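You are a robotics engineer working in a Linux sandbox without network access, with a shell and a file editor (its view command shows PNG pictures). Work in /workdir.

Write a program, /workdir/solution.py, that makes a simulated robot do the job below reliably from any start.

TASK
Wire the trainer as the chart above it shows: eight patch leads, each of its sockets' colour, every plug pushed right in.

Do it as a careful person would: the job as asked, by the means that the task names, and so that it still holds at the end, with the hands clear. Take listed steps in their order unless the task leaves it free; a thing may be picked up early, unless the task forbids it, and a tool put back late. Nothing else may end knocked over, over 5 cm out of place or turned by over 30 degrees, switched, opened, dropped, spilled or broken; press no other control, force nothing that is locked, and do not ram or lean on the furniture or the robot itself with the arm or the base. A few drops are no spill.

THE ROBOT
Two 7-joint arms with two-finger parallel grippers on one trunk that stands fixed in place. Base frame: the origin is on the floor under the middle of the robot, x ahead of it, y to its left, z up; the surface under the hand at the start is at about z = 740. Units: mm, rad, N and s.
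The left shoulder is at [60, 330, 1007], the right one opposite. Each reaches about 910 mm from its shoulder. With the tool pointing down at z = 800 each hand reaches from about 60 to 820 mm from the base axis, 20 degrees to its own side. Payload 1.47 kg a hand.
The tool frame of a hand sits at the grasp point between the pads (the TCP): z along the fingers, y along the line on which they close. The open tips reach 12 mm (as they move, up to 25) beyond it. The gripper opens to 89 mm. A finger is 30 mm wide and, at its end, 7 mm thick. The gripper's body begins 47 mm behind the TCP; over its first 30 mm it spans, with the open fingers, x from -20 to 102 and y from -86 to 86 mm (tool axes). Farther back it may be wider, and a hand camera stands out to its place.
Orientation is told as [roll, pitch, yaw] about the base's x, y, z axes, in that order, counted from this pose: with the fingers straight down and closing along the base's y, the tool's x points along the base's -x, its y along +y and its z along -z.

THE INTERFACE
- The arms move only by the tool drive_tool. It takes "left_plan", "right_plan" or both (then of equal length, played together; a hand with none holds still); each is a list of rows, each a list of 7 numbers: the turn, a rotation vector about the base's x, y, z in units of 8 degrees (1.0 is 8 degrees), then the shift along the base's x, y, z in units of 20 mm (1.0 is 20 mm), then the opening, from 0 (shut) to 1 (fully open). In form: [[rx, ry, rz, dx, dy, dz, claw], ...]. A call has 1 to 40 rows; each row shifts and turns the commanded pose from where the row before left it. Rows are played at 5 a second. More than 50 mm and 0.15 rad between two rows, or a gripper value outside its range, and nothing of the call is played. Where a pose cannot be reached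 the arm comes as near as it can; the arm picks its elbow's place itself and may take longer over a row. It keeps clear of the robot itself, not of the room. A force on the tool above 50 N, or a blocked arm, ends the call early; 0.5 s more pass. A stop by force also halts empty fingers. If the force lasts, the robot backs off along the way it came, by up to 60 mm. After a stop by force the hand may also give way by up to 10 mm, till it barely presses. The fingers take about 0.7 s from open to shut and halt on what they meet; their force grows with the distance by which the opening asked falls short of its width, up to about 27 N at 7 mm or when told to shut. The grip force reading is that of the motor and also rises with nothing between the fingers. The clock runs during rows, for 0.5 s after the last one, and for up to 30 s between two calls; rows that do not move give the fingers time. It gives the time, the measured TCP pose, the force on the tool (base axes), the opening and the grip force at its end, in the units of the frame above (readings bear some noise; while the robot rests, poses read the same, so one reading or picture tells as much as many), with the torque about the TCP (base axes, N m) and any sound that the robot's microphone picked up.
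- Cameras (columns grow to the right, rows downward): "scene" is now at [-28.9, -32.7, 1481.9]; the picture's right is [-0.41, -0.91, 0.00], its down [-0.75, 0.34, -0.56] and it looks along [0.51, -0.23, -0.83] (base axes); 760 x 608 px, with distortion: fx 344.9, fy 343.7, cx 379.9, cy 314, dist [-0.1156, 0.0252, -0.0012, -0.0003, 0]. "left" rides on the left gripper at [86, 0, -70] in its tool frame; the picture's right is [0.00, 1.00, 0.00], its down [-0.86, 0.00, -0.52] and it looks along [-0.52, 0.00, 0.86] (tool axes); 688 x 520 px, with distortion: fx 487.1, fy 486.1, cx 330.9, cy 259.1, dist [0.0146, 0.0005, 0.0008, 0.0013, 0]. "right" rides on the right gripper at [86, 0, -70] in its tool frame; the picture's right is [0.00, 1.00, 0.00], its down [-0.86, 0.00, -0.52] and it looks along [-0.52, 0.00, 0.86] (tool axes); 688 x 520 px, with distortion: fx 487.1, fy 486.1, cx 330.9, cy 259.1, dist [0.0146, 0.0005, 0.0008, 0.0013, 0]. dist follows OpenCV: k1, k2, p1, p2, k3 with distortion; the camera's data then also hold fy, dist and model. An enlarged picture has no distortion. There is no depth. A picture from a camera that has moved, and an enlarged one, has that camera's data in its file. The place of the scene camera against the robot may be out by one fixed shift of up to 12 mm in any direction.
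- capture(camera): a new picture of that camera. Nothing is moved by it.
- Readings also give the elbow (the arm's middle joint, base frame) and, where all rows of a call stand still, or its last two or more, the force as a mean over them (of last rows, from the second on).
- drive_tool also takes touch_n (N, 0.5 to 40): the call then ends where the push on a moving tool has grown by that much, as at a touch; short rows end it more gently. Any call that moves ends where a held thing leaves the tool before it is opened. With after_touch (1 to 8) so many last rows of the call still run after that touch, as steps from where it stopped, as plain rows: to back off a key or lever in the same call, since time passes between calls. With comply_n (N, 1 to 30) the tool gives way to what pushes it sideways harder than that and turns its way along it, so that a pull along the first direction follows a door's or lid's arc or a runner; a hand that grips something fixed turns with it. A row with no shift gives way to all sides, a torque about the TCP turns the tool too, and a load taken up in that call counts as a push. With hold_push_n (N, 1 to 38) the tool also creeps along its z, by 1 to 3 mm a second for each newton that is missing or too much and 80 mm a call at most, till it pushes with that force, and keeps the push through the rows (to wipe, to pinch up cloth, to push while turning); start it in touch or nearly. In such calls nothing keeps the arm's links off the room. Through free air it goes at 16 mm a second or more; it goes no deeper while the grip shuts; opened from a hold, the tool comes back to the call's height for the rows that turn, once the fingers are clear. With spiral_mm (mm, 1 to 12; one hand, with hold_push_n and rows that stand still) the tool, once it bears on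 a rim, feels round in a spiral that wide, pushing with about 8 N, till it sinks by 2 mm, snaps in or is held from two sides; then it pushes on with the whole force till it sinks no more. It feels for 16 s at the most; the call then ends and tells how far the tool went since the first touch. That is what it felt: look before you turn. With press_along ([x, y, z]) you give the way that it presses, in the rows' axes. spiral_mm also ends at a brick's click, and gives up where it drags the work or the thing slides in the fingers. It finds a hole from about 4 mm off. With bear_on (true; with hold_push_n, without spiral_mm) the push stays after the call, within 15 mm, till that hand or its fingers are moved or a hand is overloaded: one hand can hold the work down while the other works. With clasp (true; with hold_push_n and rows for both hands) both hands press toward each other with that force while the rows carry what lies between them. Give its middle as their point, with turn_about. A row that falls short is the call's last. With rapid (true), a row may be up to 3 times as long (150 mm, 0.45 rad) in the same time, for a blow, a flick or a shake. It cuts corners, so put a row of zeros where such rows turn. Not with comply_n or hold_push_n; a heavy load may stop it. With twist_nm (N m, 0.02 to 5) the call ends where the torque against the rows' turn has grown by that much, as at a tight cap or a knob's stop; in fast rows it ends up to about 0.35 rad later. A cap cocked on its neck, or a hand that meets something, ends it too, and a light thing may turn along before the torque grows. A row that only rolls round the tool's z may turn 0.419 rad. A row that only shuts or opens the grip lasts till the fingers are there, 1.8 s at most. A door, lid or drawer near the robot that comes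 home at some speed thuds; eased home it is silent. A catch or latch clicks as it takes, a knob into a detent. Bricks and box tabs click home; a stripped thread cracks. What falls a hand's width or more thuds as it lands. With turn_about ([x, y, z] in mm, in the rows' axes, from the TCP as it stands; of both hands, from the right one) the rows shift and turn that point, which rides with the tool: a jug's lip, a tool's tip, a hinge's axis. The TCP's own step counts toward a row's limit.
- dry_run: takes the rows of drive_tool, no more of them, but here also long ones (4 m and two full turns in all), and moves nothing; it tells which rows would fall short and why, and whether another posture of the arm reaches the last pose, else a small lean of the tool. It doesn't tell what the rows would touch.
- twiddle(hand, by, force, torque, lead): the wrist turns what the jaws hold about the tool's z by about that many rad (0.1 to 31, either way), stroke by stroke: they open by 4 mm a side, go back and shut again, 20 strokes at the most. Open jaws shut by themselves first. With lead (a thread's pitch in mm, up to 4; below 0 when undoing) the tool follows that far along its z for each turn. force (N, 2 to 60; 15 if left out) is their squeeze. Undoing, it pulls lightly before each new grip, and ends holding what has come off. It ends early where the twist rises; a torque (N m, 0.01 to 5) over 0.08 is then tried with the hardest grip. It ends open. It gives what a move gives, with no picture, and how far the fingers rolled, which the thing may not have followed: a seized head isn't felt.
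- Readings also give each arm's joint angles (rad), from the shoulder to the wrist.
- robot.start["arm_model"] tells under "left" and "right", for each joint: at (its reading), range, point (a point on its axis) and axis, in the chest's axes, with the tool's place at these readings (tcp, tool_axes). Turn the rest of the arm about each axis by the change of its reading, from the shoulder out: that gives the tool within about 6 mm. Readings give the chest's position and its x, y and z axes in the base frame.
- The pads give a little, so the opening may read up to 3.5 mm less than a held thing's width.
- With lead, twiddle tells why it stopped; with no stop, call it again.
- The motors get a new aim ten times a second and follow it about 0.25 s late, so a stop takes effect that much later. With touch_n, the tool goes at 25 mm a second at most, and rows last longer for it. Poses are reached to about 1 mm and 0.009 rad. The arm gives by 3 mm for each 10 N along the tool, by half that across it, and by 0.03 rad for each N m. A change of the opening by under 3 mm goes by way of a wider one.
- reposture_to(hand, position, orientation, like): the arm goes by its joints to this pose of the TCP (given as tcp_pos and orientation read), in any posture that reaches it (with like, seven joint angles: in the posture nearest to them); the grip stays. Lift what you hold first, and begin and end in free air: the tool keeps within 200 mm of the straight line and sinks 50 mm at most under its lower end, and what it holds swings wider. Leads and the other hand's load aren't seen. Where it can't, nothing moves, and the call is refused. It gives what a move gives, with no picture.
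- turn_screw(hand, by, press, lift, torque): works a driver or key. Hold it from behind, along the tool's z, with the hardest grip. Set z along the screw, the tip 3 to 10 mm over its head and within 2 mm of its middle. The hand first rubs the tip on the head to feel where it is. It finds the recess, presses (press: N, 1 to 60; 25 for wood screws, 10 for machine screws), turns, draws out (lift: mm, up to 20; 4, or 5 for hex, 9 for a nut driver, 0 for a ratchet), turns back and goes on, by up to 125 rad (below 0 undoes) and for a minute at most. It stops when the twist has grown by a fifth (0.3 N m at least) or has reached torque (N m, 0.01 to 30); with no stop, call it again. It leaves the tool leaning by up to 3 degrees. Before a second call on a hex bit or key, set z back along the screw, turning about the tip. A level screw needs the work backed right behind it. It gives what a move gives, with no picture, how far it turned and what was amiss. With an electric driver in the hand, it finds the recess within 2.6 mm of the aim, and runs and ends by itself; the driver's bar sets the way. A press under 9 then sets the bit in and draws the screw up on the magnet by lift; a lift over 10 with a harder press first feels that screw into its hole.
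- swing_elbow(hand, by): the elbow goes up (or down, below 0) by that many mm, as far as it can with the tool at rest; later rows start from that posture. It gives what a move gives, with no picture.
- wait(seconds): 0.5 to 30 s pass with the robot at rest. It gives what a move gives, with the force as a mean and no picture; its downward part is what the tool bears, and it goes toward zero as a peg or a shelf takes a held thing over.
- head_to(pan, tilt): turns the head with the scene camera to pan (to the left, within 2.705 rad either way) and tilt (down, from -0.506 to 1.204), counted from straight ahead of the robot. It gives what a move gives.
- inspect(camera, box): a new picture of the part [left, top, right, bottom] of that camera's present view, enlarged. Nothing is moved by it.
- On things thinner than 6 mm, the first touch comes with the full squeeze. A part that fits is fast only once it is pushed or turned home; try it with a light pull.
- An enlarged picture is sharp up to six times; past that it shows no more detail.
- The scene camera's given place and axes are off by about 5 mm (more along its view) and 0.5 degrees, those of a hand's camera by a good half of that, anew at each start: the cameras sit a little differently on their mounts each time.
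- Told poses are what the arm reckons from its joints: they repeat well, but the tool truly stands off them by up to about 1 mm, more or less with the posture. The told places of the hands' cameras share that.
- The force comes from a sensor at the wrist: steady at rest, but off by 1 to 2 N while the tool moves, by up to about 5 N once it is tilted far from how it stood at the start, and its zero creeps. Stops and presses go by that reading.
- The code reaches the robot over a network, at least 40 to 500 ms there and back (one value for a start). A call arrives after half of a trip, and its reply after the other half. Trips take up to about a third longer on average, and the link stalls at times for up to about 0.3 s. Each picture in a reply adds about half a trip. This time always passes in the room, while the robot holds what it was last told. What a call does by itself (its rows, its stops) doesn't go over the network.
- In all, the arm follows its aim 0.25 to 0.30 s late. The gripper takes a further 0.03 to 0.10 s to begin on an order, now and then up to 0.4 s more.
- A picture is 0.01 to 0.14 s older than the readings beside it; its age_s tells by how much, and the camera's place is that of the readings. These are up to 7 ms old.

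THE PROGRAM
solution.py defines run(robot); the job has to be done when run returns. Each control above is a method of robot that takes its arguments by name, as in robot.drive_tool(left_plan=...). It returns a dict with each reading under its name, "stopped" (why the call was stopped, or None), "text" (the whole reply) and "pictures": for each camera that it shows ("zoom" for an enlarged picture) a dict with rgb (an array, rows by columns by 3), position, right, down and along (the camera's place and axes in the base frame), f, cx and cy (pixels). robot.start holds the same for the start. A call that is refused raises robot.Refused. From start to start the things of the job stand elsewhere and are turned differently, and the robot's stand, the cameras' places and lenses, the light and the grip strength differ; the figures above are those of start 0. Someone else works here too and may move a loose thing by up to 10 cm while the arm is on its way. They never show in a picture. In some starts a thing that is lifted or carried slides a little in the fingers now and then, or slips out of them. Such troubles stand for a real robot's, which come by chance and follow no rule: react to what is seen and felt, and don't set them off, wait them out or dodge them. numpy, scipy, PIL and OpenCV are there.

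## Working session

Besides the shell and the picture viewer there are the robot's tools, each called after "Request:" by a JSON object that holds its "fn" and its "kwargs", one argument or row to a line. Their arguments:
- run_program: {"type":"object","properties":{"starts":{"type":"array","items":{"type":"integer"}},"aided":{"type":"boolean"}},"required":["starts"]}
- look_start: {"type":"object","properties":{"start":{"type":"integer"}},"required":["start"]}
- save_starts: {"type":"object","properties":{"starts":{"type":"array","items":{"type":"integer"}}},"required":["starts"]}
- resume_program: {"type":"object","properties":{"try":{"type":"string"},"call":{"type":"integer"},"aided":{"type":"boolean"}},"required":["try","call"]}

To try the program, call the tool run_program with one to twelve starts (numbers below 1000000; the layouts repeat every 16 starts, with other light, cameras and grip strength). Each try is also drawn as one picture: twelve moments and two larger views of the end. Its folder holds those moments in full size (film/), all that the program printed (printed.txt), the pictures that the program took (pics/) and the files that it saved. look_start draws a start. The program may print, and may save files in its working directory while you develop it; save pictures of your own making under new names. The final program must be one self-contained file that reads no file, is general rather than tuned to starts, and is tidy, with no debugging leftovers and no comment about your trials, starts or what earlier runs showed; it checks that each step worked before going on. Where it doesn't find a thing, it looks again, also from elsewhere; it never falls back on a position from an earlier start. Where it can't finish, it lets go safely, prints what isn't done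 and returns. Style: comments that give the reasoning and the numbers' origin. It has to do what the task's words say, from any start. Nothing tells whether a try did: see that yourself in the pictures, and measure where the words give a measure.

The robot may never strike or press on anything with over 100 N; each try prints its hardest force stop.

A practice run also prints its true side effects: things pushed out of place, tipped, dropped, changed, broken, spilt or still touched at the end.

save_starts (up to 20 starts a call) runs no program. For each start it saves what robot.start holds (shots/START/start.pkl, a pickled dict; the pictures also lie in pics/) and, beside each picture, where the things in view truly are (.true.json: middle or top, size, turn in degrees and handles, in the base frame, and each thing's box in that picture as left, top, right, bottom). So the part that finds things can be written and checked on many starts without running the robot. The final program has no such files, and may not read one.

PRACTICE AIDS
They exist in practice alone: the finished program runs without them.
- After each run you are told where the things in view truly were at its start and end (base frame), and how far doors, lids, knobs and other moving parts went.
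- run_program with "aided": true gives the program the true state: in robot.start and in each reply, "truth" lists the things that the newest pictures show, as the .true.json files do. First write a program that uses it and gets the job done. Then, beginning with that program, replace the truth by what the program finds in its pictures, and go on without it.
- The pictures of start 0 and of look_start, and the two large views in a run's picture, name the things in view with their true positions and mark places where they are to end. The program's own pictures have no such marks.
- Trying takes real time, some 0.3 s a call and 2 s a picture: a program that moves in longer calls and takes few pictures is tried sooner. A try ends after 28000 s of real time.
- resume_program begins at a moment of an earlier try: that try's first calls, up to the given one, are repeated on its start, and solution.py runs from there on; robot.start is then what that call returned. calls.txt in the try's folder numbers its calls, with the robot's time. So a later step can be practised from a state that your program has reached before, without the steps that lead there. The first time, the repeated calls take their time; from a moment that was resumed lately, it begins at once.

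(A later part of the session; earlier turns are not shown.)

```bash
cd /workdir && sed -n 330,700p src/60_job.py
```

```text
            raise

    def lanes(self, lead, way, litter):
        """Where a lead's free plug may be laid while the other goes this way into its socket, as (cost, plug),
        best first: on bare bench in front of the trainer and along it, pointing away from the socket."""
        bench, socket, room, same, options = self.bench, way.socket, litter.room(), litter.room([lead.colour]), {}
        kin = np.array([other.free.face for other in self.waiting(lead.colour) if other is not lead]).reshape(-1, 3)
        plugs = np.array([p.at(GRIP_BEHIND) for p in litter.plugs]).reshape(-1, 3)
        # A lead that has to wait lies farthest out, and on no other lead.
        waits = bool(lead.span - self.plugged - {socket})
        for x, toward, lean, far in itertools.product((-150, -165, -180, -195), (1, -1), (0, 15), (70, 100, 130, 160)):
            pin = turn(UP, toward * lean) @ [0, toward, 0]
            tail = np.array([x, SOCKETS[socket, 1] + toward * far, BODY_R])
            plug = Plug(lead.colour, bench.point(tail + PLUG_LEN * pin), bench.way(pin))
            body, dragged = (litter.index(bench, plug.at(np.arange(a, b, 8))) for a, b in ((-16, 70), (-PIN_LEN - DRAG, -16)))
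            line = lead_line(bench, socket, plug)
            on_others = max(0, 15 - room[litter.index(bench, line)].min()) / 10 + (nearest(plugs, line) < 25).sum()
            cost = (max(0, 42 - room[body].min()) / 5 + max(0, 20 - room[dragged].min()) / 12
                    + max(0, 60 - same[body].min()) / 30 + np.maximum(0, 100 - nearest(kin, plug.face[None])).sum() / 25
                    + max(0, 60 - self.hand_room(grasp_pose(plug, bench))) / 15
                    + max(0, BENCH_FRONT + 50 - (tail + (PLUG_LEN + PIN_LEN + DRAG) * pin)[0]) / 12
                    # At 205 mm from tail to tail the cord has too little slack to curl up behind the plug.
                    + abs(np.linalg.norm(tail - SOCKETS[socket] - PLUG_LEN * FACE_N) - 205) / 22
                    + self.under_loops(plug.at(GRIP_BEHIND))
                    + 0.8 * (far < 160)     # it may land 25 mm nearer, where the camera has no room
                    + 2.0 * (toward * way.azimuth < 0)      # laid away from the hand's side, the cord gets a coil
                    + ((x + 195) / 40 + 1.6 * on_others if waits else abs(x + 175) / 60 + 0.4 * on_others))
            options.setdefault((toward, far, x < -170), []).append((cost, plug))
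        # Of lanes that are much the same to the arm, only the best is kept.
        return sorted((min(alike, key=lambda o: o[0]) for alike in options.values()), key=lambda o: o[0])

    def berths(self, lead, litter, fars=(115, 130, 145, 160, 175)):
        """Where a lead's free plug may be set down by hand, as (cost, plug): much as in a lane, but it needs
        no more room than the fingers do. Leaning out, it would bring the camera down on its cord."""
        bench, room, socket, options = self.bench, litter.room(), self.anchor(lead), {}
        socket = lead.lower if socket is None else socket
        # A cord with a coil in it is shorter, and draws the plug back.
        best_stretch = 200 - 10 * min(lead.setbacks, 3)
        for x, toward, lean, far in itertools.product(range(-150, -226, -15), (1, -1), (0, 15, 30), fars):
            pin = turn(UP, toward * lean) @ [0, toward, 0]
            tail = np.array([x, SOCKETS[socket, 1] + toward * far, BODY_R])
            plug = Plug(lead.colour, bench.point(tail + PLUG_LEN * pin), bench.way(pin))
            stretch, edge = np.linalg.norm(tail - SOCKETS[socket] - PLUG_LEN * FACE_N), bench.local(plug.face)[0] - BENCH_FRONT
            if stretch < 225 and edge > 25:
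                cost = (max(0, 30 - room[litter.index(bench, plug.at(np.arange(-16, 50, 6)))].min()) / 3
                        + max(0, 50 - self.hand_room(grasp_pose(plug, bench))) / 12 + self.under_loops(plug.at(GRIP_BEHIND))
                        + np.clip(45 - camera_room(bench, plug, socket), 0, 30) / 20
                        + min(abs(stretch - best_stretch), 50) / 20 + max(0, 60 - edge) / 20 + (lean / 20) ** 2)
                options.setdefault((toward, far < 140, x < -175, lean), []).append((cost, plug))
        return [min(alike, key=lambda o: o[0]) for alike in options.values()]

    def places(self, plug):
        """Where a loose plug may be moved to, as (cost, plug): beside or in front of the trainer,
        clear of other leads and pointing toward the middle."""
        bench, room, found = self.bench, self.litter.room(), []
        for x, y, swing in itertools.product(range(-190, -60, 30), range(-375, 400, 30), (0, -20, 20, -45, 45, -90, 90, 135, -135, 180)):
            place = Plug(plug.colour, bench.point([x, y, BODY_R]), turn(UP, swing) @ plug.pin)
            away = np.linalg.norm(place.face - plug.face)
            if (x < -125 or abs(y) > 230) and 80 < away < 400 and bench.local(place.at(PLUG_LEN))[0] > BENCH_FRONT + 40:
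                clear = room[self.litter.index(bench, place.at(np.arange(-10, 50, 10)))].min()
                found.append((away / 120 + max(0, 40 - clear) / 5 + 2 * (1 + bench.way([0, np.sign(y), 0]) @ place.pin), place))
        return found

    def least_turned(self, places, pin):
        """The places in order for a plug that now points along `pin`. Those that it has been laid at
        before, to no avail, come last."""
        return [p for _, p in sorted(places, key=lambda o: o[0] + abs(np.radians(swing(self.bench, pin, o[1].pin)))
                                     + 3 * sum(o[1].matches(p, 40) for p in self.tried))]

    def moves(self, plug, places, usable, hands, to_change=False):
        """Ways to take a plug by any grip that reaches it, and bring it to one of the places at which
        usable(place) holds: (place, grip, poses, plan), the better ones first."""
        grips = [grip for _, grip in self.grips(plug, STEEP_GRIPS if to_change else ANY_GRIPS)
                 if self.failures(plug) < 5 and not (to_change and askew(grip))]
        takes = [take for hand in hands for take in itertools.islice(
            ((hand, grip) for grip in grips if self.plan_taking(hand, plug, grip).cost < 7), 4)]
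        places = filter(usable, self.least_turned(places, plug.pin)[:24]) if takes else ()
        for place, (hand, grip) in ((p, t) for p in itertools.islice(places, 5) for t in takes):
            poses = moving_poses(self.bench, plug, grip, place, USUAL if to_change else squared(grip))
            plan = self.plan_taking(hand, plug, grip, poses)
            if plan.cost < 7:
                yield place, grip, poses, plan

    def move_plug(self, plug, places, usable):
        """Lay a plug at the best of the usable places. Returns it as it was laid, or None if there is no way."""
        for place, grip, poses, plan in self.moves(plug, places, usable, self.hands(self.bench.local(plug.face)[1])):
            DEV_log("move plug", plug.colour, self.bench.local(plug.face), "to", self.bench.local(place.face), place.pin, tuple(grip), plan.cost)  # DEV
            self.tried.append(place)
            self.take(plug, grip, plan)
            self.carry(plan.hand, plug, poses)
            self.put_down(plan.hand, shifted(poses[-1], -16 * UP))
            return place
        return None

    def pull_cord(self, end, near, places):
        """Where a plug can't be gripped or isn't in sight: pinch the cord that runs on from the plug
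        `end`, near a point, lift it and lay it along one of the places. Returns that place, or None."""
        rig, bench = self.rig, self.bench
        spot = np.maximum(bench.local((near + end.face) / 2)[:2], [-110, -np.inf])
        view = self.survey(spot)[0]
        stretches = bare_cords(view, bench, self.plugged, end.colour, near) if view else []
        stretches = ([s for s, tied in zip(stretches, tied_to(view, end, stretches)) if tied]
                     or [s for s in stretches if max(bench.local([s.face, near])[:, 0]) < BENCH_FRONT + 35])
        # Upright fingers pinch best. Leaning ones do it with their corner, 12 mm from their middle.
        pinches = sorted(((k / 2 + abs(slant - 90) / 15 + abs(twist) / 25, stretch.turned(twist + flip, 0),
                           Grip(slant, 0, 12 * np.sign(slant - 90)))
                          for k, stretch in enumerate(stretches[:6]) for slant in (90, 75, 105, 60, 120)
                          for twist in (0, -25, 25, -50, 50) for flip in (0, 180) if slant != 90 or abs(twist) < 50),
                         key=lambda o: o[0])
        for hand, (_, stretch, grip) in itertools.product(self.hands(spot[1]), pinches):
            if self.failures(stretch) or self.plan_taking(hand, stretch, grip).cost > 7:
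                continue
            grasp, length = grasp_pose(stretch, bench, grip), min(np.linalg.norm(stretch.face - near) + 30, 150)
            for place in self.least_turned(places, near - stretch.face)[:6]:
                # The plug hangs, touches down with its pin and falls over as the hand draws back.
                onward = [shifted(grasp, (point - stretch.face) * [1, 1, 0] + height * UP) for point, height in (
                    (stretch.face, 60), (place.at(-PIN_LEN), length + 15), (place.at(length - PIN_LEN), 30))]
                plan = self.plan_taking(hand, stretch, grip, onward)
                if plan.cost < 7:
                    DEV_log("pull cord", end.colour, bench.local(stretch.face), "to", bench.local(place.face), place.pin, tuple(grip), plan.cost)  # DEV
                    self.tried.append(place)
                    self.take(stretch, grip, plan, cord=True)
                    rig.drive(hand, onward, 125, touch_n=4.0)
                    rig.grip(hand, OPEN)
                    return place
        return None

    def set_aside(self, hand, lead):
        """Lay the held plug on the bench, in front of the trainer."""
        rig, bench, anchor = self.rig, self.bench, self.anchor(lead)
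        pose = rig.pose(hand)
        rise = READY - bench.local(pose[0])[2]
        if rise > 20:
            self.go(hand, [shifted(pose, rise * UP)], 25, touch_n=6.0)
        berths = self.berths(lead, self.litter)
        for place in self.least_turned(berths, pose[1] @ self.held.pin + 2 * pose[1][:, 2]):
            target = grasp_pose(place, bench, squared(self.grip))
            plan = rig.plan(hand, [shifted(target, 130 * UP), shifted(target, 16 * UP)])
            root = place.face if anchor is None else self.tail(anchor)
            if plan.cost < 9 and np.isfinite(rig.swivel_costs(rig.joints(hand)[None], plan, root)).any():
                lead.free = place
                rig.swivel(plan, root)
                self.go(hand, [shifted(target, 16 * UP)], 25, touch_n=6.0)
                self.put_down(hand, target)
                return
        raise Setback("the %s hand can't lay its plug flat" % hand)

    def let_go(self, hand, lead):
        """Where the hand can't be turned to lay its plug flat, it lets go as low as it gets."""
        rig, bench = self.rig, self.bench
        x, _, z = bench.local(rig.pose(hand)[0])
        clear = shifted(rig.aim[hand], bench.way([min(0, -170 - x), 0, max(0, 180 - z)]))
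        rig.drive(hand, [clear], 25, touch_n=6.0)
        rig.drive(hand, [shifted(rig.aim[hand], -bench.local(clear[0])[2] * UP)], 25, touch_n=3.0)
        lead.free = Plug(lead.colour, rig.pose(hand)[0], clear[1] @ self.held.pin)
        rig.grip(hand, OPEN)

    # ---- sockets ----

    def way_in(self, socket, hand):
        """The best way for a hand into a socket, between the plugs already there, or None. It comes
        to the lower row from the side, and to the upper one from half above."""
        held, options = usual_hold(None), []
        for azimuth in (90, 80, 70, 55, 47, 40, 33, 25, 15, 0, -20, -38, -55, -70, -80):
            way = WayIn(self.bench, hand, socket, azimuth * SIDE[hand])
            fingers, body = way.room(self.plugged - {socket}), self.hand_room(way.pose(held, -PIN_LEN))
            misses = sum((w.socket, w.hand) == (socket, hand) and abs(w.azimuth - way.azimuth) < 12 for w in self.missed)
            if fingers > (2.5 if socket < 8 else -1):
                way.cost = (abs(abs(azimuth) - (35 if socket < 8 else 80)) / 20 + 3 * (azimuth < 0) + misses
                            + max(0, 8 - fingers) / 4 + max(0, 12 - body) / 3)
                options.append(way)
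        best = None
        for way in sorted(options, key=lambda w: w.cost):
            if way.cost < (best.cost if best else 12):
                way.plan = self.rig.plan(hand, [way.entry(), *way.in_and_out(held)], keep=30)
                way.cost += way.plan.cost
                best = way if way.cost < (best.cost if best else 12) else best
        DEV_log("way in", socket, hand, best and (round(best.cost, 1), best.azimuth))  # DEV
        return best

    def ways_in(self, socket):
        ways = [way for way in (self.way_in(socket, hand) for hand in HANDS) if way]
        if not ways:
            raise Setback("neither hand can get at socket %d" % socket)
        return sorted(ways, key=lambda way: way.cost)

    def line_up(self, way):
        """From the standoff, measure the socket and how the plug sits in the fingers."""
        rig, hand = self.rig, way.hand
        bench, held, likely = self.near.get(hand, self.bench), None, usual_hold(self.held.colour, self.grip)
        free = [s for s in range(16) if s not in self.plugged and np.linalg.norm(SOCKETS[s] - SOCKETS[way.socket]) < 130]
        # The lead's own cord may hide the socket; a step to the side uncovers it.
        for aside in (0, 13, -13):
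            self.go(hand, [way.standoff(self.held, aside)], 80)
            self.check_hold(hand)
            view = rig.look(hand)
            held = held or gripped_plug(view, rig.pose(hand), likely)
            rings = ring_pixels(view, bench, self.colours, free)
            if rings:
                bench = self.near[hand] = refit_bench(bench, [(view, rings)], free_yaw=False)
            way.hole = bench.point(SOCKETS[way.socket])
            if way.socket in rings:
                way.hole = view.on_plane(rings[way.socket], way.hole, way.out)[0]
            DEV_log("rings", list(rings), "bench", bench.origin - self.bench.origin, "hole", way.hole - bench.point(SOCKETS[way.socket]))  # DEV
            if held and (way.socket in rings or len(rings) > 3):
                break
        good = held and abs(slant_of(held) - SLANT) < 15
        # Where the plug can't be made out it most likely sits badly; only the next time is it the light.
        if not good and all(other.socket != way.socket for other in self.missed):
            raise Setback("the %s plug sits badly in the fingers" % likely.colour)
        self.held = held if good else likely

    def tip(self, way):
        """The held pin's tip from the socket's mouth: how deep in, how far back, how far aside."""
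        position, axes = self.rig.pose(way.hand)
        return np.array([-way.out, way.back, way.aside]) @ (position + axes @ self.held.at(-PIN_LEN) - way.hole)

    def probe(self, way, hops):
        """Feel for the socket at each of the offsets in turn. Returns the one at which the pin went in.
        The pin is lifted between tries, since sliding it over the face turns the plug in the fingers."""
        rig, hand, clear = self.rig, way.hand, 9.0
        for hop in hops:
            self.go(hand, [way.pose(self.held, clear, *hop)], 60)
            before = self.tip(way)  # DEV
            # A pin that misses stops dead at the face; one that is in slides on with 2 to 3 N.
            rig.drive(hand, [way.pose(self.held, -9, *hop)], 9, touch_n=6.0)
            DEV_log("probe", hop, "from", before, "to", self.tip(way), "F", np.array([-way.out, way.back, way.aside]) @ rig.force(hand))  # DEV
            self.check_hold(hand)
            if self.tip(way)[0] > 5:
                return hop
            clear = 4.5 - self.tip(way)[0]
            self.go(hand, [way.pose(self.held, clear, *hop)], 40)
        return None

    def push(self, way, hop, zero):
        """Push the plug on in steps, till it has snapped in and bears well over the 10 N that this takes,
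        or bears 24 N, or something stands on the face. Returns whether it does: the pin, if it hasn't gone
        on at all by then, or the fingers' corners, once they have slid 6 mm along the plug. The arm yields
        sideways under the load, which would wedge the pin, so each step takes back what it has yielded; much
        of that gets a step of its own."""
        rig, hand, on_face = self.rig, way.hand, False
        tip = first = self.tip(way)
        aim = np.r_[tip[0], hop]
        for _ in range(10):
            off = np.clip(hop - tip[1:], -2, 2)
            aim += np.r_[4 * (np.linalg.norm(off) < 1.6), 0.8 * off]
            if not rig.drive(hand, [way.pose(self.held, -aim[0], *aim[1:])], 12):
                break
            tip, load, snapped = self.tip(way), (rig.force(hand) - zero) @ way.out, "snap" in rig.sounds
            DEV_log("stage", "snap" in rig.sounds, aim, tip, "F", np.array([-way.out, way.back, way.aside]) @ (rig.force(hand) - zero))  # DEV
            on_face = tip[0] > PIN_LEN + 4.3 or load > 24 and tip[0] < first[0] + 2 and not snapped
            if on_face or load > (14 if snapped else 24):
                break
        rig.drive(hand, [way.pose(self.held, -self.tip(way)[0], *hop)], 25)
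        DEV_log("push", "snap" in rig.sounds, self.tip(way), "F", np.array([-way.out, way.back, way.aside]) @ (rig.force(hand) - zero))  # DEV
        return on_face

    def hold_anew(self, way, hop):
        """With the pin in the socket and the fingers open: take the plug where it is usually held."""
        depth = min(self.tip(way)[0], PIN_LEN - 1)
        self.held, self.grip = Plug(self.held.colour, self.held.at(self.grip.behind - GRIP_BEHIND), self.held.pin), USUAL
        self.go(way.hand, [way.pose(self.held, -depth, *hop)], 20)
        self.rig.grip(way.hand, 0)
        self.check_hold(way.hand)

    def seat(self, way, hop, zero):
        """Push a plug whose pin has found the socket right in, and let go. Where the fingers are too near
        its face, or slide there, they take a fresh hold further back."""
        rig, hand = self.rig, way.hand
        if self.grip.behind < GRIP_BEHIND:
            rig.grip(hand, RELEASE)
            self.hold_anew(way, hop)
        for count in range(5):
            on_face, snapped = self.push(way, hop, zero), "snap" in rig.sounds
            if on_face and not snapped and count == 0:
                break       # the pin may be beside the socket, so the plug mustn't be let go
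            rig.grip(hand, RELEASE)
            DEV_truth(self, way)  # DEV
            if snapped and (not on_face or count > 0):
                return
            self.hold_anew(way, hop)
        raise Setback("the %s plug didn't snap into socket %d" % (self.held.colour, way.socket))

    def plug_in(self, way):
        # The socket takes a pin from a little under 2 mm off.
        for hops in ([(1.8, 0), (-1.8, 0), (0, 1.8), (0, -1.8)], [(2.2, 2.2), (-2.2, -2.2), (2.2, -2.2), (-2.2, 2.2)]):
            self.line_up(way)
            self.rig.sounds, zero = self.rig.sounds.replace("snap", ""), self.rig.force(way.hand)
            hop = self.probe(way, [(0, 0)] + hops)
            if hop:
                return self.seat(way, hop, zero)
        raise Setback("the pin didn't go into socket %d" % way.socket)

    def insert(self, way):
        """From the entry: put the held plug right in and let go, or else bring it back there."""
        rig, hand = self.rig, way.hand
        try:
            self.plug_in(way)
        except Setback:
            self.missed.append(way)
            if self.holding(hand):
                self.go(hand, [way.pose(self.held, 12), way.standoff(self.held), way.entry()], 60)
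            raise
        self.set_plugged(self.plugged | {way.socket})
        seen, clear = way.way_out(rig.aim[hand])
        self.go(hand, [seen], 90)
        rig.look(hand)  # DEV
        self.go(hand, [clear], 130, opening=OPEN)

    def check_sockets(self):
        """Look down on the trainer, and strike off the sockets that have lost their plug: those whose
        place is bare from each of two sides."""
        rig, lost, seen = self.rig, set(self.plugged), set()
        rig.sounds = ""
        for aside in (40, -40):
            for hand in self.hands() if lost else ():
                self.begin(hand)
                # The fingers hide what lies beyond the middle of the picture.
                view = rig.look_at(hand, self.bench.point([50, aside, FACE_Z]), 400, (15, 25, 5))
                if view:
                    fingers, plugs = hull_mask(view, view.fingers), {s: seated_plug(self.bench, s) for s in lost}
                    DEV_log("sockets", " ".join("%d:%.2f" % (s, coloured(view, p, COLOURS)) for s, p in plugs.items()))  # DEV
                    shown = {s for s, p in plugs.items() if view.shows(p.at(25), 10) and not view.sample(fingers, p.rims()[None]).any()}
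                    lost -= {s for s in shown if coloured(view, plugs[s], COLOURS) > 0.45}
                    seen |= shown
                    break
        self.set_plugged(self.plugged - (lost & seen))

    # ---- a lead's first end ----

    def plan_lead(self, lead, plug, way, seconds):
        """Plan to lift a lead by this lying plug, lay the other one where it can be taken to the
        second socket, and go into the first. Returns the best Laying, or None."""
        bench, best = self.bench, None
        # Lifted from over it, the other plug leaves the bench without a swing; but the reach may be too short for that.
        mate = (self.litter.joined(bench, plug)[1] + [plug])[0]
        for inward in (0, 70, 140):
            lift = lifting_poses(bench, plug, mate.face - bench.way([inward, 0, 0]))
            plan = self.plan_taking(way.hand, plug, USUAL, lift) if lift else Plan.none(way.hand)
            if plan.cost < 6:
                break
        else:
            return None
        # The hanging plug is lower than the trainer and its cords, so it goes round the corner.
        x = bench.local(plan.pose[0])[0]
        round_corner = [shifted(plan.pose, bench.way([-150 - x, 0, 0]))] if x > -110 else []
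        plan = self.rig.extend(plan, round_corner)
        for cost, free in self.lanes(lead, way, self.litter.without(bench, plug)):
            if best and cost > best.cost - 0.5 or plan.cost == np.inf:
                break
            # If it can't be taken from there by the usual grip, it will cost a change of grip.
            cost += min(6, *(self.plan_carrying(free, second, way.socket).cost + (second.hand != way.hand)
                             for second in seconds)) / 3
            # The plug is headed halfway between the wall and the way it will point in the socket, if it
            # can be: from there the hand swivels to the socket without putting a curl in the cord.
            for heading in HEADINGS:
                pin = bench.way(turn(UP, -np.sign(way.azimuth) * heading)[:, 0])
                lay = laying_poses(bench, free, pin) + [hanging_pose(bench, way.ready(free), pin, READY)]
                whole = self.rig.link(self.rig.extend(plan, lay), way.plan, free.at(PLUG_LEN))
                total = cost + whole.cost / 2 + 0.8 * (heading != HEADINGS[0])
                if whole.cost < 9 and (best is None or total < best.cost):
                    best = Laying(total, whole, lift, round_corner + lay[:1], lay[1:], free)
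                if whole.cost < 2:
                    break
        return best

    def loose_plugs(self, lead):
        """The plugs of a lead's colour that belong to no plugged lead, in one part of the bench after
        another. The side of its socket comes first."""
        # The fingers hide what lies beyond the middle of a picture, so each search is from other places.
        side, (dx, dy) = np.sign(SOCKETS[lead.lower, 1]), self.rig.rng.uniform(-45, 45, 2) * (lead.setbacks > 0)
```

```bash
cd /workdir && sed -n 700,1100p src/60_job.py
```

```text
        side, (dx, dy) = np.sign(SOCKETS[lead.lower, 1]), self.rig.rng.uniform(-45, 45, 2) * (lead.setbacks > 0)
        spots = [(x + dx, (y + dy) * side) for x, y in ((-40, 290), (130, 330), (-150, 330), (-130, 0), (30, 520), (-110, -230), (100, -330))]
        if lead.free:       # a lead was on its way to the socket
            spots.insert(0, (-140, (SOCKETS[lead.lower, 1] + self.bench.local(lead.free.face)[1]) / 2))
        for spot in spots:
            found = self.survey(spot)[1]
            for other in self.waiting(lead.colour):
                if not any(other.free.matches(p) for p in self.litter.plugs):
                    self.find_free_plug(other)
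            found = [p for p in found if p.colour == lead.colour and p.outline > 0.55 and not self.owned(p)]
            if found:
                yield sorted(found, key=self.awkwardness)

    def awkwardness(self, plug):
        """A lead whose other plug is free too lies on top. Those near the sockets go first, as that
        clears the strip where free plugs are laid."""
        x, y = self.bench.local(plug.face)[:2]
        return (6 * (1 - plug.outline) + 2 * self.failures(plug) + abs(y) / 200 + max(0, x + 100) / 100
                + sum(min(crowding(mate)[0], 60) / 25 for mate in self.litter.joined(self.bench, plug)[1][:1]))

    def choose_laying(self, lead, plugs, ways, seconds):
        """The best way to begin a lead by one of these plugs, as (plug, grip, way in, Laying), or None."""
        best = (np.inf, None)
        options = [(self.awkwardness(plug) + cost + way.cost / 2, plug, grip, way)
                   for plug in plugs if self.failures(plug) < 3 for cost, grip in self.grips(plug) for way in ways]
        for cost, plug, grip, way in sorted(options, key=lambda o: o[0]):
            laying = cost < best[0] - 1.5 and self.plan_lead(lead, plug, way, seconds)
            if laying and cost + laying.cost / 2 < best[0]:
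                best = (cost + laying.cost / 2, (plug, grip, way, laying))
        return best[1]

    def bring_out(self, plugs, usable):
        """None of these plugs can be taken as it lies: move one to a place at which it can, else to any."""
        return (any(self.move_plug(plug, self.places(plug), test) for test in (usable, bool) for plug in plugs)
                or any(self.pull_cord(plug, plug.face, self.places(plug)) for plug in plugs))

    def first_end(self, lead):
        ways, seconds = self.ways_in(lead.lower), self.ways_in(lead.upper)
        for found in self.loose_plugs(lead):
            choice = self.choose_laying(lead, found, ways, seconds)
            if choice:
                break
            if self.bring_out(found, lambda place: any(self.plan_lead(lead, place, way, seconds) for way in ways)):
                raise Setback("a lead had to be moved first")
        else:
            raise Setback("no %s lead could be taken" % lead.colour)
        plug, grip, way, laying = choice
        DEV_log("lay", self.bench.local(plug.face), round(laying.cost, 1), self.bench.local(laying.free.face), laying.free.pin, "heading", laying.lay[0][1] @ usual_hold(None).pin)  # DEV
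        self.take(plug, grip, laying.plan)
        self.carry(way.hand, plug, laying.lift)
        self.litter, lead.free = self.litter.without(self.bench, plug), laying.free
        self.begun = [other for other in self.begun if other is not lead] + [lead]
        self.go(way.hand, laying.over, 150, gently=True)
        self.go(way.hand, laying.lay, 110)
        self.litter.add(self.bench, laying.free)
        self.rig.swivel(way.plan, laying.free.at(PLUG_LEN))
        self.insert(way)
        # Before anything else is laid beside it, it is noted where the free plug came to lie.
        if self.next_lead() is not lead:
            self.find_free_plug(lead)

    # ---- a lead's second end ----

    def find_free_plug(self, lead):
        """Note where the free plug of a lead with one plug in lies. False if it isn't found.

        Other plugs of its colour may lie near it. It is one that wasn't known as a loose lead's, to
        which the colour runs on from the socket, and near where it should be. Waiting leads of the
        same colour claim their own plugs by the same signs."""
        bench, loose = self.bench, [p for p in self.litter.plugs if not self.owned(p)]

        def doubts(owner, view, found):
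            seated = seated_plug(bench, self.anchor(owner), lead.colour)
            return [min(150, np.linalg.norm(p.face - owner.free.face)) + 100 * (1 - p.outline)
                    + [0, 70, 1000][any(p.matches(q) for q in loose) + (not tied)]
                    + 1000 * (np.linalg.norm(p.at(PLUG_LEN) - seated.at(PLUG_LEN)) > CORD_LEN + 10)
                    for p, tied in zip(found, tied_to(view, seated, found))]

        socket = SOCKETS[self.anchor(lead)]
        middle = (socket + PLUG_LEN * FACE_N + 2 * bench.local(lead.free.face))[:2] / 3
        best = (300, None)
        for spot, distance, tilts in ((middle, 350, (10, 25)), (middle, 440, (30, 15)),
                                      ((-110, socket[1] + 90), 470, (10, 25)), ((-110, socket[1] - 90), 470, (10, 25))):
            view, found = self.survey(spot, distance, tilts=tilts)
            found = [p for p in found if p.colour == lead.colour and p.outline > 0.5]
            if found:
                owners = self.waiting(lead.colour)
                table = np.array([doubts(owner, view, found) for owner in owners])
                table = np.where(table < [[300 if owner is lead else 150] for owner in owners], table, 300)
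                DEV_log("free plug doubts", [o.lower for o in owners], table.round().tolist())  # DEV
                for i, j in zip(*linear_sum_assignment(table)):
                    DEV_log("free plug", owners[i].lower, bench.local(found[j].face), found[j].pin, "expected", bench.local(owners[i].free.face), owners[i].free.pin)  # DEV
                    if table[i, j] < 150:
                        owners[i].free = found[j]
                    if owners[i] is lead and table[i, j] < best[0]:
                        best = (table[i, j], found[j])
            # A doubtful plug is accepted only when all pictures have shown no better one.
            if best[0] < 150:
                break
        lead.free = best[1] or lead.free
        return best[1] is not None

    def tail(self, socket):
        return seated_plug(self.bench, socket).at(PLUG_LEN)

    def carrying_poses(self, plug, way):
        return [shifted(grasp_pose(plug, self.bench), 40 * UP), hanging_pose(self.bench, way.ready(plug), plug.pin, READY)]

    def plan_carrying(self, plug, way, anchor):
        """A plan for taking the free plug of the lead in socket `anchor` to another socket."""
        if camera_room(self.bench, plug, anchor) < 12:
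            return Plan.none(way.hand)
        plan = self.plan_taking(way.hand, plug, USUAL, self.carrying_poses(plug, way))
        return self.rig.link(plan, way.plan, self.tail(anchor))

    def take_as_it_lies(self, plug, ways, anchor):
        """Take a free plug by the usual grip. Returns it and its way in, or None if there is no room for that."""
        best = (np.inf, None)
        options = [(cost + way.cost / 2 + (way.hand in self.rig.parked) / 2, grip, way)
                   for cost, grip in self.grips(plug) for way in ways if cost < 4 and not self.failures(plug)]
        for cost, grip, way in sorted(options, key=lambda o: o[0]):
            plan = self.plan_carrying(plug, way, anchor) if cost < best[0] - 0.5 else Plan.none(way.hand)
            if plan.cost < 9 and cost + plan.cost / 2 < best[0]:
                best = (cost + plan.cost / 2, (grip, way, plan))
        if best[1]:
            grip, way, plan = best[1]
            self.take(plug, grip, plan)
            return plug, way
        return None

    def take_by_berth(self, lead, ways, berths):
        """Take a free plug by a steep grip, and change to the usual one at a berth. Returns the plug as it lay
        there and its way in, or None if there is no way."""
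        rig, plug, anchor = self.rig, lead.free, self.anchor(lead)
        for way in sorted(ways, key=lambda way: way.cost + (way.hand in rig.parked)):
            for place, grip, poses, plan in self.moves(plug, berths, lambda place: self.plan_carrying(
                    place, way, anchor).cost < 6, [way.hand], to_change=True):
                onward = [grasp_pose(place, self.bench), *self.carrying_poses(place, way)]
                plan = rig.link(rig.extend(plan, onward), way.plan, self.tail(anchor))
                if plan.cost < 9:
                    DEV_log("berth", plug.colour, self.bench.local(plug.face), plug.pin, "to", self.bench.local(place.face), place.pin, tuple(grip), plan.cost)  # DEV
                    self.tried.append(place)
                    self.take(plug, grip, plan)
                    self.carry(way.hand, plug, poses)
                    self.litter, lead.free = self.litter.without(self.bench, plug, 0), place
                    self.change_grip(way.hand, place)
                    return place, way
        return None

    def second_end(self, lead):
        anchor, bench = self.anchor(lead), self.bench
        found = self.find_free_plug(lead)
        plug, ways = lead.free, self.ways_in(lead.upper + lead.lower - anchor)
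        rest = self.litter.without(bench, plug, 0)
        berths = self.berths(lead, rest)
        taken = found and (self.take_as_it_lies(plug, ways, anchor) or self.take_by_berth(lead, ways, berths))
        if not taken:
            place = found and self.move_plug(plug, berths, lambda place: any(
                self.plan_carrying(place, way, anchor).cost < 6 for way in ways))
            # A plug that isn't in sight most likely hangs over the bench's edge. Held by its cord,
            # a plug can be laid only near its socket.
            near = plug.face if found else bench.point([BENCH_FRONT - 120, SOCKETS[anchor, 1], 0])
            place = place or self.pull_cord(seated_plug(bench, anchor, lead.colour), near, self.berths(lead, rest, (30, 55)))
            if place:
                self.litter, lead.free = rest, place
            else:
                lead.setbacks += 2      # nothing has changed, so there is little hope in looking again
            raise Setback("the free %s plug couldn't be taken as it lay" % lead.colour)
        plug, way = taken
        self.carry(way.hand, plug, self.carrying_poses(plug, way))
        self.litter = rest
        self.rig.swivel(way.plan, self.tail(anchor))
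        self.insert(way)

    # ---- the whole job ----

    def agenda(self):
        """The leads that wait with one plug in, the last laid first, and the others in the order of their lower
        sockets: the two middle ones, then the right half outward and the left. So each hand comes in over
        empty sockets."""
        todo = [lead for lead in self.leads if not {lead.upper, lead.lower} <= self.plugged and lead.setbacks < PATIENCE]
        waiting = [lead for lead in reversed(self.waiting()) if lead in todo]
        return waiting, sorted((lead for lead in todo if lead not in waiting), key=lambda lead: LOWER_ORDER.index(lead.lower))

    def next_lead(self):
        """A lead is finished as soon as its loop will cover no empty socket and no other lead lies on it."""
        waiting, fresh = self.agenda()
        ready = [lead for lead in waiting[:1] if not any(other.lower in lead.span for other in fresh)]
        return (ready + fresh + [None])[0]

    def get_clear(self, lead):
        """After a setback: put down what is held, and take the fingers out of the leads."""
        rig = self.rig
        for hand in set(HANDS) - rig.parked:
            for step in (self.set_aside, self.let_go):
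                if self.holding(hand):
                    self.attempt(step, hand, lead, tidy=False)
            if rig.claw[hand] == 0:
                rig.grip(hand, RELEASE)
            pose = rig.pose(hand)
            if self.bench and self.bench.gap(pose[0]) < 70:
                back = shifted(pose, -55 * pose[1][:, 2] + 10 * UP)
                rig.drive(hand, [back], 60)
                rig.drive(hand, [shifted(back, 50 * UP)], 80)

    def attempt(self, step, *args, tidy=True):
        """Do a step. False after a setback."""
        try:
            step(*args)
            return True
        except Exception as setback:
            DEV_log("SETBACK", setback if isinstance(setback, Setback) else "BUG " + __import__("traceback").format_exc())  # DEV
            self.trouble = setback
            if tidy:
                self.attempt(self.get_clear, *(args or [None]), tidy=False)
            return False

    def wire(self):
        while self.next_lead():
            lead = self.next_lead()
            DEV_log("=== lead", lead.upper, lead.lower, self.anchor(lead))  # DEV
            lead.setbacks += not self.attempt(self.first_end if self.anchor(lead) is None else self.second_end, lead)
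            DEV_shot(self)  # DEV
            # A plug that is pulled out pops.
            if "pop" in self.rig.sounds or not self.next_lead():
                self.attempt(self.check_sockets)

    def run(self):
        if all(any(self.attempt(step) for _ in range(3)) for step in (self.find_bench, self.learn_chart)):
            # The right hand works first, and may lay a plug on the left: see what lies there.
            self.attempt(self.survey, (-80, 230), tidy=False)
            self.wire()
        for hand in HANDS if self.bench else ():
            any(self.attempt(self.park, hand, tidy=False) for _ in range(2))
        DEV_shot(self)  # DEV
        empty = sorted(set(range(16)) - self.plugged)
        if empty:
            print("Not done: no plug in " + ", ".join("%s socket %d" % (("upper", "lower")[s // 8], s % 8 + 1) for s in empty)
                  + " (counted from the left). Last trouble: %s." % self.trouble)
        else:
            print("All eight leads are in.")


def run(robot):
    Job(robot).run()
```

```bash
cd /workdir && cat src/45_plugs.py && cat tmp/trace.py && cat tmp/t21.py
```

```text
class Plug:
    """A plug: its colour, the middle of its body's front face and the way its pin points."""

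    def __init__(self, colour, face, pin, outline=1.0):
        self.colour, self.face, self.pin = colour, np.array(face, float), unit(pin)
        self.outline = outline      # share of its outline that the picture showed clearly
        self.around = None          # maps of the cords and the other plugs that lie beside it

    def at(self, behind):
        return self.face - np.multiply.outer(behind, self.pin)

    def matches(self, other, within=12.0):
        """Whether two sightings are of the same plug. Neighbours lie at least 13 mm apart."""
        return (self.colour == other.colour and self.pin @ other.pin > 0.9
                and np.linalg.norm(self.at(15) - other.at(15)) < within)

    def turned(self, degrees, behind):
        """The plug swung round on the bench, about a point of its axis."""
        pin = turn(UP, degrees) @ self.pin
        return Plug(self.colour, self.at(behind) + behind * pin, pin)

    def rims(self):
        """Points on the rims of body and cone; the plug's outline is their hull."""
        t = np.linspace(0, 2 * np.pi, 20, endpoint=False)[:, None]
        side = unit(np.cross(self.pin, [0.01, 0.02, 1]))
        ring = np.cos(t) * side + np.sin(t) * np.cross(side, self.pin)
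        return np.vstack([self.at(0) + BODY_R * ring, self.at(BODY_LEN) + BODY_R * ring,
                          self.at(PLUG_LEN) + TAIL_R * ring])


def seated_plug(bench, socket, colour=None):
    return Plug(colour, bench.point(SOCKETS[socket]), bench.way(-FACE_N))


def coloured(view, plug, colours):
    """The share of a plug's body that has one of these colours in a picture. Its front half is left
    out, since a socket's ring would show there."""
    side = unit(np.cross(plug.pin, plug.face - view.eye))
    points = plug.at(np.arange(18.0, BODY_LEN, 2))[:, None] + np.arange(-4, 5, 2)[:, None] * side
    return view.sample(np.max([view.colours()[c] for c in colours], axis=0), points).mean()


def fit_plug(view, place, x, spread, reaches=(3.5, 2.0, 1.5)):
    """Fit the outline of the plug place(x) to its colour's edges. x is held to its first value
    within `spread`; `reaches` (mm) is how far edges are sought in each round. Returns x and the plug."""
    first = x = np.array(x, float)
    plug = place(x)
    chance = view.colours()[plug.colour]
    scale = view.K[0, 0] / ((plug.at(15) - view.eye) @ view.axes[:, 2])      # pixels to the mm
    for reach in reaches:
        uv = view.project(place(x).rims())
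        hull = cv2.convexHull(uv.astype(np.float32), returnPoints=False)[:, 0]
        sides = uv[np.roll(hull, -1)] - uv[hull]
        ends = np.r_[0, np.cumsum(np.linalg.norm(sides, axis=1))]
        along = (np.arange(80) + 0.5) / 80 * ends[-1]
        k = np.searchsorted(ends, along) - 1
        share = ((along - ends[k]) / (ends[k + 1] - ends[k]))[:, None]

        def outline(x):
            uv = view.project(place(x).rims())
            return uv[hull[k]] * (1 - share) + uv[np.roll(hull, -1)[k]] * share

        spots = outline(x)
        normal = unit(sides[k][:, ::-1] * [1, -1])
        normal *= np.sign(((spots - spots.mean(0)) * normal).sum(1))[:, None]
        t = np.linspace(-1, 1, 29) * max(reach * scale, 3.0)
        profile = cv2.remap(chance, *(spots[:, None] + t[:, None] * normal[:, None]).astype(np.float32)
                            .transpose(2, 0, 1), cv2.INTER_LINEAR)
        # Only stretches with the colour inside and none outside count: the cord, or another
        # plug of the same colour, spoils the rest.
        clean = (profile[:, :3].min(1) > 0.55) & (profile[:, -3:].max(1) < 0.35)
        edge = t[0] + (t[1] - t[0]) * (np.clip(2 * profile - 0.5, 0, 1).sum(1) - 0.5)
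        found = spots + edge[:, None] * normal

        def misfit(v):
            # The last unknown widens the outline all round, as blur does to a patch of colour.
            off = (((outline(v[:-1]) - found) * normal).sum(1) + v[-1]) / max(0.4 * scale, 0.7)
            return np.r_[off * clean, (v[:-1] - first) / spread, v[-1] / 0.5]

        fit = least_squares(misfit, np.r_[x, 0], loss="soft_l1", max_nfev=12)
        x = fit.x[:-1]
    plug = place(x)
    plug.outline = (clean & (np.abs(fit.fun[:80]) < 2)).mean()
    return x, plug


def hull_mask(view, solids):
    """The pixels covered by convex solids, each given by its corners."""
    mask = np.zeros(view.rgb.shape[:2], np.uint8)
    for corners in solids:
        corners = corners[(corners - view.eye) @ view.axes[:, 2] > 5]
        if len(corners) > 2:
            cv2.fillConvexPoly(mask, cv2.convexHull(view.project(corners).astype(np.int32)), 1)
    return mask


def hidden_mask(view, bench, plugged):
    """Where a picture doesn't show the bench top: trainer, plugs in it, chart and own fingers."""
    profile = [(BOX_FRONT, 0), (BOX_FRONT, 23), (68, BOX_TOP), (BOX_BACK, BOX_TOP), (BOX_BACK, 0)]
    solids = [bench.point([(x, y, z) for x, z in profile for y in np.linspace(-BOX_SIDE, BOX_SIDE, 9)]),
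              bench.point([CHART_FOOT + u * CHART_UP + [0, y, 0] for u in np.linspace(0, 330, 9)
                           for y in np.linspace(-CHART_SIDE, CHART_SIDE, 9)])]
    solids += [seated_plug(bench, s).rims() for s in plugged]
    return hull_mask(view, solids + view.fingers)


class Flat:
    """A picture laid out flat on a plane at some height over the bench, in squares of 1 mm."""

    ANGLES = np.radians(np.arange(0, 360, 7.5))
    MARGIN = 45

    def __init__(self, view, bench, plugged, height):
        x, y = np.meshgrid(np.arange(BENCH_FRONT - 40, BENCH_BACK, 1.0), np.arange(-650, 650, 1.0), indexing="ij")
        self.points = bench.point(np.stack([x, y, np.full_like(x, height)], -1))
        self.uv = view.project(self.points).astype(np.float32)
        self.free = 1 - hidden_mask(view, bench, plugged)

    def of(self, image):
        return cv2.remap(image * self.free, self.uv[..., 0], self.uv[..., 1], cv2.INTER_LINEAR)

    def match(self, flat, cells, parts):
        """Score a pattern at these cells, for each of the ANGLES. Its parts are (points, weight), with
        points given as mm behind the cell and mm to the side."""
        points = np.array([p for part, _ in parts for p in part], float)
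        weights = np.concatenate([[w / len(part)] * len(part) for part, w in parts])
        ways = np.column_stack([np.cos(self.ANGLES), np.sin(self.ANGLES)])[:, None]
        offsets = np.rint(-points[:, :1] * ways + points[:, 1:] * ways[..., ::-1] * [-1, 1]).astype(int) + self.MARGIN
        flat = np.pad(flat, self.MARGIN)
        return np.array([flat[cells[:, :1] + o[:, 0], cells[:, 1:] + o[:, 1]] @ weights for o in offsets])


def lying_plugs(view, bench, plugged, colours=COLOURS):
    """The plugs that lie on the bench in a picture."""
    plane, plugs = Flat(view, bench, plugged, BODY_R), []
    # A plug seen from above, from the middle of its body: body and cone, and round about it.
    # What differs between its two ends tells which way it points.
    body = [(a, s) for a in range(-14, 15, 4) for s in (-4, 0, 4)]
    rear = [(a, s) for a in (18, 21) for s in (-2, 2)] + [(a, 0) for a in (24, 27, 30)]
    beside = [(a, s) for a in range(-13, 15, 5) for s in (-11, 11)]
    bare = [(-22, s) for s in (-4, 0, 4)] + [(-25, 0), (-28, 0)] + [(a, s) for a in (25, 29) for s in (-7, 7)]
    for colour in colours:
        flat = plane.of(view.colours()[colour])
        thick = cv2.blur(flat, (7, 7)) > 0.7        # a cord alone is too thin for this
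        cells = np.argwhere(thick[::2, ::2]) * 2
        if not 0 < len(cells) < 20000:
            continue
        score = plane.match(flat, cells, ((body, 0.7), (rear, 0.3), (beside, -0.3), (bare, -0.3)))
        best, taken = score.max(0), []
        for k in np.argsort(-best):
            if best[k] < 0.6:
                break
            middle = plane.points[tuple(cells[k])]
            if any(np.linalg.norm(p.at(np.arange(-4, 44, 3.0)) - middle, axis=1).min() < 9.5 for p in taken):
                continue

            def place(v):
                pin = bench.way([np.cos(v[2]), np.sin(v[2]), 0])
                return Plug(colour, middle + [v[0], v[1], 0] + pin * BODY_LEN / 2, pin)

            taken.append(fit_plug(view, place, [0, 0, plane.ANGLES[score[:, k].argmax()]], [3, 3, 0.15])[1])
        # One that hangs over the edge may look much like one that lies beyond it.
        plugs += [p for p in taken if p.outline > 0.4 and bench.local(p.at(BODY_LEN))[0] > BENCH_FRONT]
    return plugs


def bare_cords(view, bench, plugged, colour, near):
    """Straight stretches of cord with room for a finger on each side, the nearest to a point first.
    Each is given as a plug whose face is the stretch's middle."""
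    plane, found = Flat(view, bench, plugged, CORD_R), []
    own, every = plane.of(view.colours()[colour]), plane.of(np.max(list(view.colours().values()), axis=0))
    x, y, _ = np.moveaxis(bench.local(plane.points), -1, 0)
    # The loops of finished leads hang over the bench up to 70 mm from the trainer.
    cells = np.argwhere((own > 0.5) & (x > BENCH_FRONT + 8) & ((x < BOX_FRONT - 70) | (np.abs(y) > BOX_SIDE + 25))
                        & (np.linalg.norm(plane.points - near, axis=2) < 220))
    if not len(cells):
        return found
    line = plane.match(own, cells, [([(a, 0) for a in range(-12, 13, 2)], 1.0)])
    sides = plane.match(every, cells, [([(a, side * s) for a in range(-16, 17, 4) for s in (6, 9, 12, 15, 18)
                                         for side in (-1, 1)], 1.0)])
    score = np.where(line > 0.5, line - 8 * sides, -np.inf)
    points = plane.points[tuple(cells.T)]
    for k in np.argsort(np.linalg.norm(points - near, axis=1) / 60 - score.max(0)):
        if score[:, k].max() > 0 and all(np.linalg.norm(points[k] - p.face) > 20 for p in found):
            angle = plane.ANGLES[score[:, k].argmax()]
            found.append(Plug(colour, points[k], bench.way([np.cos(angle), np.sin(angle), 0])))
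    return found


def surroundings(view, plug, others):
    """Two maps in squares of 1 mm, with a lying plug's face in the middle: of everything that the
    picture shows of leads beside it, and of what among that stands as high as a plug."""
    own = cv2.dilate(hull_mask(view, [plug.rims()]), np.ones((3, 3), np.uint8),
                     iterations=int(np.ceil(1.5 * view.K[0, 0] / np.linalg.norm(plug.face - view.eye))))
    other = np.max([chance * (1 - own) if colour == plug.colour else chance
                    for colour, chance in view.colours().items()], axis=0)
    steps = np.arange(-AROUND, AROUND + 1.0)
    points = plug.at(steps)[:, None] + steps[:, None] * np.cross(UP, plug.pin)
    leads = view.sample(other, points - 2 * UP)
    # Even two cords side by side are under 7 mm wide. Pins have no colour, and are added.
    high = cv2.morphologyEx((leads > 0.5).astype(np.uint8), cv2.MORPH_OPEN, cv2.getStructuringElement(cv2.MORPH_ELLIPSE, (7, 7)))
    for pin in (p.at(np.arange(-PIN_LEN, 0, 2)) for p in others if p is not plug):
        high |= np.linalg.norm(points[:, :, None] - pin, axis=3).min(2) < 2.5
    return leads, high


def tied_to(view, plug, others):
    """For each of the other plugs, whether its colour runs on to it from a plug in the picture."""
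    if not others:
        return []
    # Grown by about 4 mm, a cord is still in one piece where another one crosses it.
    grow = int(4 * view.K[0, 0] / np.linalg.norm(plug.face - view.eye)) * 2 + 1
    parts = ndimage.label(cv2.dilate((view.colours()[plug.colour] > 0.4).astype(np.uint8), np.ones((grow, grow))))[0]
    labels = [set(parts[hull_mask(view, [p.rims()]) > 0]) - {0} for p in [plug] + others]
    return [int(bool(labels[0] & own)) for own in labels[1:]]


def gripped_plug(view, pose, likely):
    """How a plug sits in the fingers (tool axes), or None if it can't be made out. `likely` gives
    its place along its own axis, which the camera can't tell, as it sees the plug nearly end-on.

    Two arcs show on the hand's side: the rim of the body's face, as the first sharp edge beyond the
    body, and the end of the tail, which is lighter than the cone below it."""
    back, side = np.cross(likely.pin, [0, 1, 0]), np.array([0, 1.0, 0])
    image = cv2.GaussianBlur(view.rgb.astype(np.float32), (0, 0), 0.8)
    shifts, asides, t = np.arange(-10, 10, 0.1), np.arange(-6, 6.1, 0.25), np.linspace(-0.9, 0.9, 15)[:, None]

    def arcs(behind, radius, asides):
        points = (likely.at(behind) + radius * (np.cos(t) * back + np.sin(t) * side)
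                  + shifts[:, None, None, None] * back + asides[:, None, None] * side)
        return view.sample(image, pose[0] + points.reshape(len(shifts), -1, 3) @ pose[1].T).reshape(points.shape)

    def step(values, reach):
        return np.roll(values, -reach, 0) - np.roll(values, reach, 0)

    rims = np.percentile(np.linalg.norm(step(arcs(0, BODY_R, asides), 4), axis=3), 35, axis=2)[5:-5]
    # The plug is seldom more than 3 mm off its usual place; an edge further off is more often a shadow.
    rims *= np.exp(-(asides / 8) ** 2)
    rim = rims.max(1)
    likelier = rim * np.exp(-(shifts[5:-5] / 5) ** 2)
    peaks = np.flatnonzero((rim == ndimage.maximum_filter1d(rim, 15)) & (likelier > max(18, 0.3 * likelier.max())))
    if not len(peaks):
        return None
    front, aside = shifts[5 + peaks[0]], asides[rims[peaks[0]].argmax()]
    # Now and then the pads hold it askew, turned about their hold 27 mm behind its face.
    aside *= abs(aside) > 1.1
    tail_aside = aside * (1 - PLUG_LEN / 27)
    light = np.log(arcs(PLUG_LEN, TAIL_R, tail_aside + asides[np.abs(asides) < 1.6]).max(3) + 10).mean(2)
    # Taking off the broad change leaves the sharp one, without the shading of the cone.
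    end = (step(light, 9) / 3 - step(light, 3))[10:-10].max(1)
    end *= np.exp(-((shifts[10:-10] + 0.5 * front) / 7) ** 2)
    rear = shifts[10 + end.argmax()] if end.max() > 0.02 else 0.0
    DEV["grip"] = front, asides[rims[peaks[0]].argmax()], rear, rim[peaks[0]]  # DEV
    DEV_log("gripped", "front %.1f (%.0f) rear %.1f (%.3f) aside %.1f" % (front, rim[peaks[0]], rear, end.max(), aside))  # DEV
    face = likely.face + front * back + aside * side
    return Plug(likely.colour, face, face - likely.at(PLUG_LEN) - rear * back - tail_aside * side)


def plug_at_hand(view, likely):
    """A lying plug that is between the fingers or near them, about where `likely` is. None if it can't be
    made out. It is seen from behind and in their shadow, so its edges are poor; instead each way it may lie
    is scored by the colour at points just inside its outline, less that at points just outside."""
    def ring(behind, radius, angles):
        return [(behind - 20, radius * np.sin(a), radius * np.cos(a)) for a in np.radians(angles)]

    inside = ring(5, 4, (-60, 0, 60)) + ring(15, 5, (-90, 90)) + ring(29, 5.2, (-110, -90, 90, 110)) + ring(36, 3.2, (-120, -90, 90, 120))
    outside = ring(0, 8, (-60, 0, 60)) + ring(15, 8, (-90, 90)) + ring(31, 7.2, (-140, -120, 120, 140)) + ring(38, 5, (-130, -110, 110, 130))
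    tries = np.array(list(itertools.product(range(-40, 31, 2), range(-10, 11), range(-24, 25, 6))))      # ahead, aside, degrees
    across, chance = np.cross(UP, likely.pin), colour_maps(view.rgb, 0.02)[likely.colour]
    pins = Rotation.from_euler("z", tries[:, 2:], degrees=True).apply(likely.pin)
    middles = likely.at(20 - tries[:, 0]) + tries[:, 1:2] * across
    frames = np.stack([-pins, np.cross(UP, pins), np.broadcast_to(UP, pins.shape)], 1)
    within, without = (view.sample(chance, middles[:, None] + np.array(points) @ frames).mean(1) for points in (inside, outside))
    score = within - without - np.abs(tries) @ [0.002, 0.004, 0.002]
    ahead, aside, degrees = np.average(tries, 0, np.exp((score - score.max()) / 0.02))
    DEV["score"] = score.max(), (ahead, aside, degrees)  # DEV
    DEV_log("at hand %.1f %.1f %.0f score %.2f" % (ahead, aside, degrees, score.max()))  # DEV
    found = Plug(likely.colour, likely.at(-ahead) + aside * across, likely.pin).turned(degrees, 20)
    found.outline = score.max()
    return found if found.outline > 0.55 else None


def cord_misfits(view, plug, others):
    """For each of the other plugs, how badly the picture fits with a cord from this plug's tail to theirs.

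    The best track is sought in steps of 4 mm, over pixels and 32 headings. A step costs for each pixel of it
    that lacks the colour, less so where another lead may cover it, and for a sharp bend: that is what it
    would take to get on to another cord where two cross."""
    own, every = view.colours()[plug.colour], np.max(list(view.colours().values()), axis=0)
    miss = np.pad(1 - np.maximum(np.minimum(1.3 * own, 1), 0.75 * cv2.dilate(every - own, np.ones((3, 3)))), 12, constant_values=1)
    cells = np.argwhere(cv2.erode(miss, np.ones((5, 5))) < 0.6)
    index = np.full(miss.shape, len(cells))
    index[tuple(cells.T)] = np.arange(len(cells))
    step = min(4 * view.K[0, 0] / ((plug.face - view.eye) @ view.axes[:, 2]), 9)
    angles = np.arange(32) * np.pi / 16
    back = [cells - np.rint(share * step * np.column_stack([np.sin(angles), np.cos(angles)])).astype(int)[:, None] for share in (0, 0.5, 1)]
    toll, before = sum(miss[b[..., 0], b[..., 1]] for b in back[:2]), index[back[2][..., 0], back[2][..., 1]]

    def at_tail(plug, outward):
        tail, cone = view.project(plug.at(np.array([PLUG_LEN, PLUG_LEN - 4])))
        way = (tail - cone) * outward / step
        turned = np.linalg.norm(way) - np.column_stack([np.cos(angles), np.sin(angles)]) @ way
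        return 6 * turned[:, None] + (np.linalg.norm(cells - 12 - tail[::-1], axis=1) / step) ** 2 * 1.5

    costs, best = at_tail(plug, 1), np.full((32, len(cells)), np.inf)
    hist=[]
    for count in range(int(CORD_LEN * 1.15 / 4)):
        bent = np.min([np.roll(costs, k, 0) + c for k, c in zip(range(-4, 5), (4, 2.2, 0.9, 0.15, 0, 0.15, 0.9, 2.2, 4))], axis=0)
        hist.append((costs,bent))
        costs = toll + np.take_along_axis(np.pad(bent, ((0, 0), (0, 1)), constant_values=np.inf), before, 1)
        if count * 4 > CORD_LEN / 2:
            best = np.minimum(best, costs)
    out=np.array([(best + at_tail(other, -1)).min(initial=99) for other in others])
    tracks=[]
    for other in others:
        T=best + at_tail(other, -1); h,c=np.unravel_index(T.argmin(),T.shape); n=min(range(36,len(hist)),key=lambda n:hist[n][0][h,c]); tr=[]
        while n>0 and c<len(cells):
            tr.append(cells[c][::-1]-12); c=before[h,c]; n-=1
            if c>=len(cells): break
            h=min(((h-k)%32 for k in range(-4,5)),key=lambda j:hist[n][0][j,c]+(0,0.15,0.9,2.2,4)[min((h-j)%32,(j-h)%32)])
        tracks.append(np.array(tr))
    DEV['tracks']=tracks
    return out
exec(open('/workdir/dev/off.py').read()); exec(open('/workdir/tmp/trace.py').read())
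ims=[]
for a in sys.argv[1:]:
    r,s,n,col,so=a.split(':'); col={c[0]:c for c in COLOURS}[col]; so=[int(x) for x in so.split(',')]
    v,pose,b,st=load(int(r),int(n),s); ps=[p for p in lying_plugs(v,b,so,[col]) if p.outline>0.5 and b.local(p.face)[0]<-80]
    im=v.rgb[...,::-1].copy()
    for k in so:
        t=time.time(); m=cord_misfits(v,seated_plug(b,k,col),ps)
        print(a,k,[(tuple(b.local(p.face)[:2].round().astype(int).tolist()),round(x,1),len(tr)*4) for p,x,tr in zip(ps,m.tolist(),DEV['tracks'])],'%.1fs'%(time.time()-t))
        if len(ps) and len(DEV['tracks'][m.argmin()]): cv2.polylines(im,[DEV['tracks'][m.argmin()].astype(np.int32)],False,[(255,0,255),(255,0,0),(0,0,0)][so.index(k)],1)
    ims.append(im[::-1,::-1][:420].copy())
while len(ims)%3: ims.append(ims[0]*0)
cv2.imwrite('/workdir/tmp/a.png',np.vstack([np.hstack(ims[i:i+3]) for i in range(0,len(ims),3)]))
```

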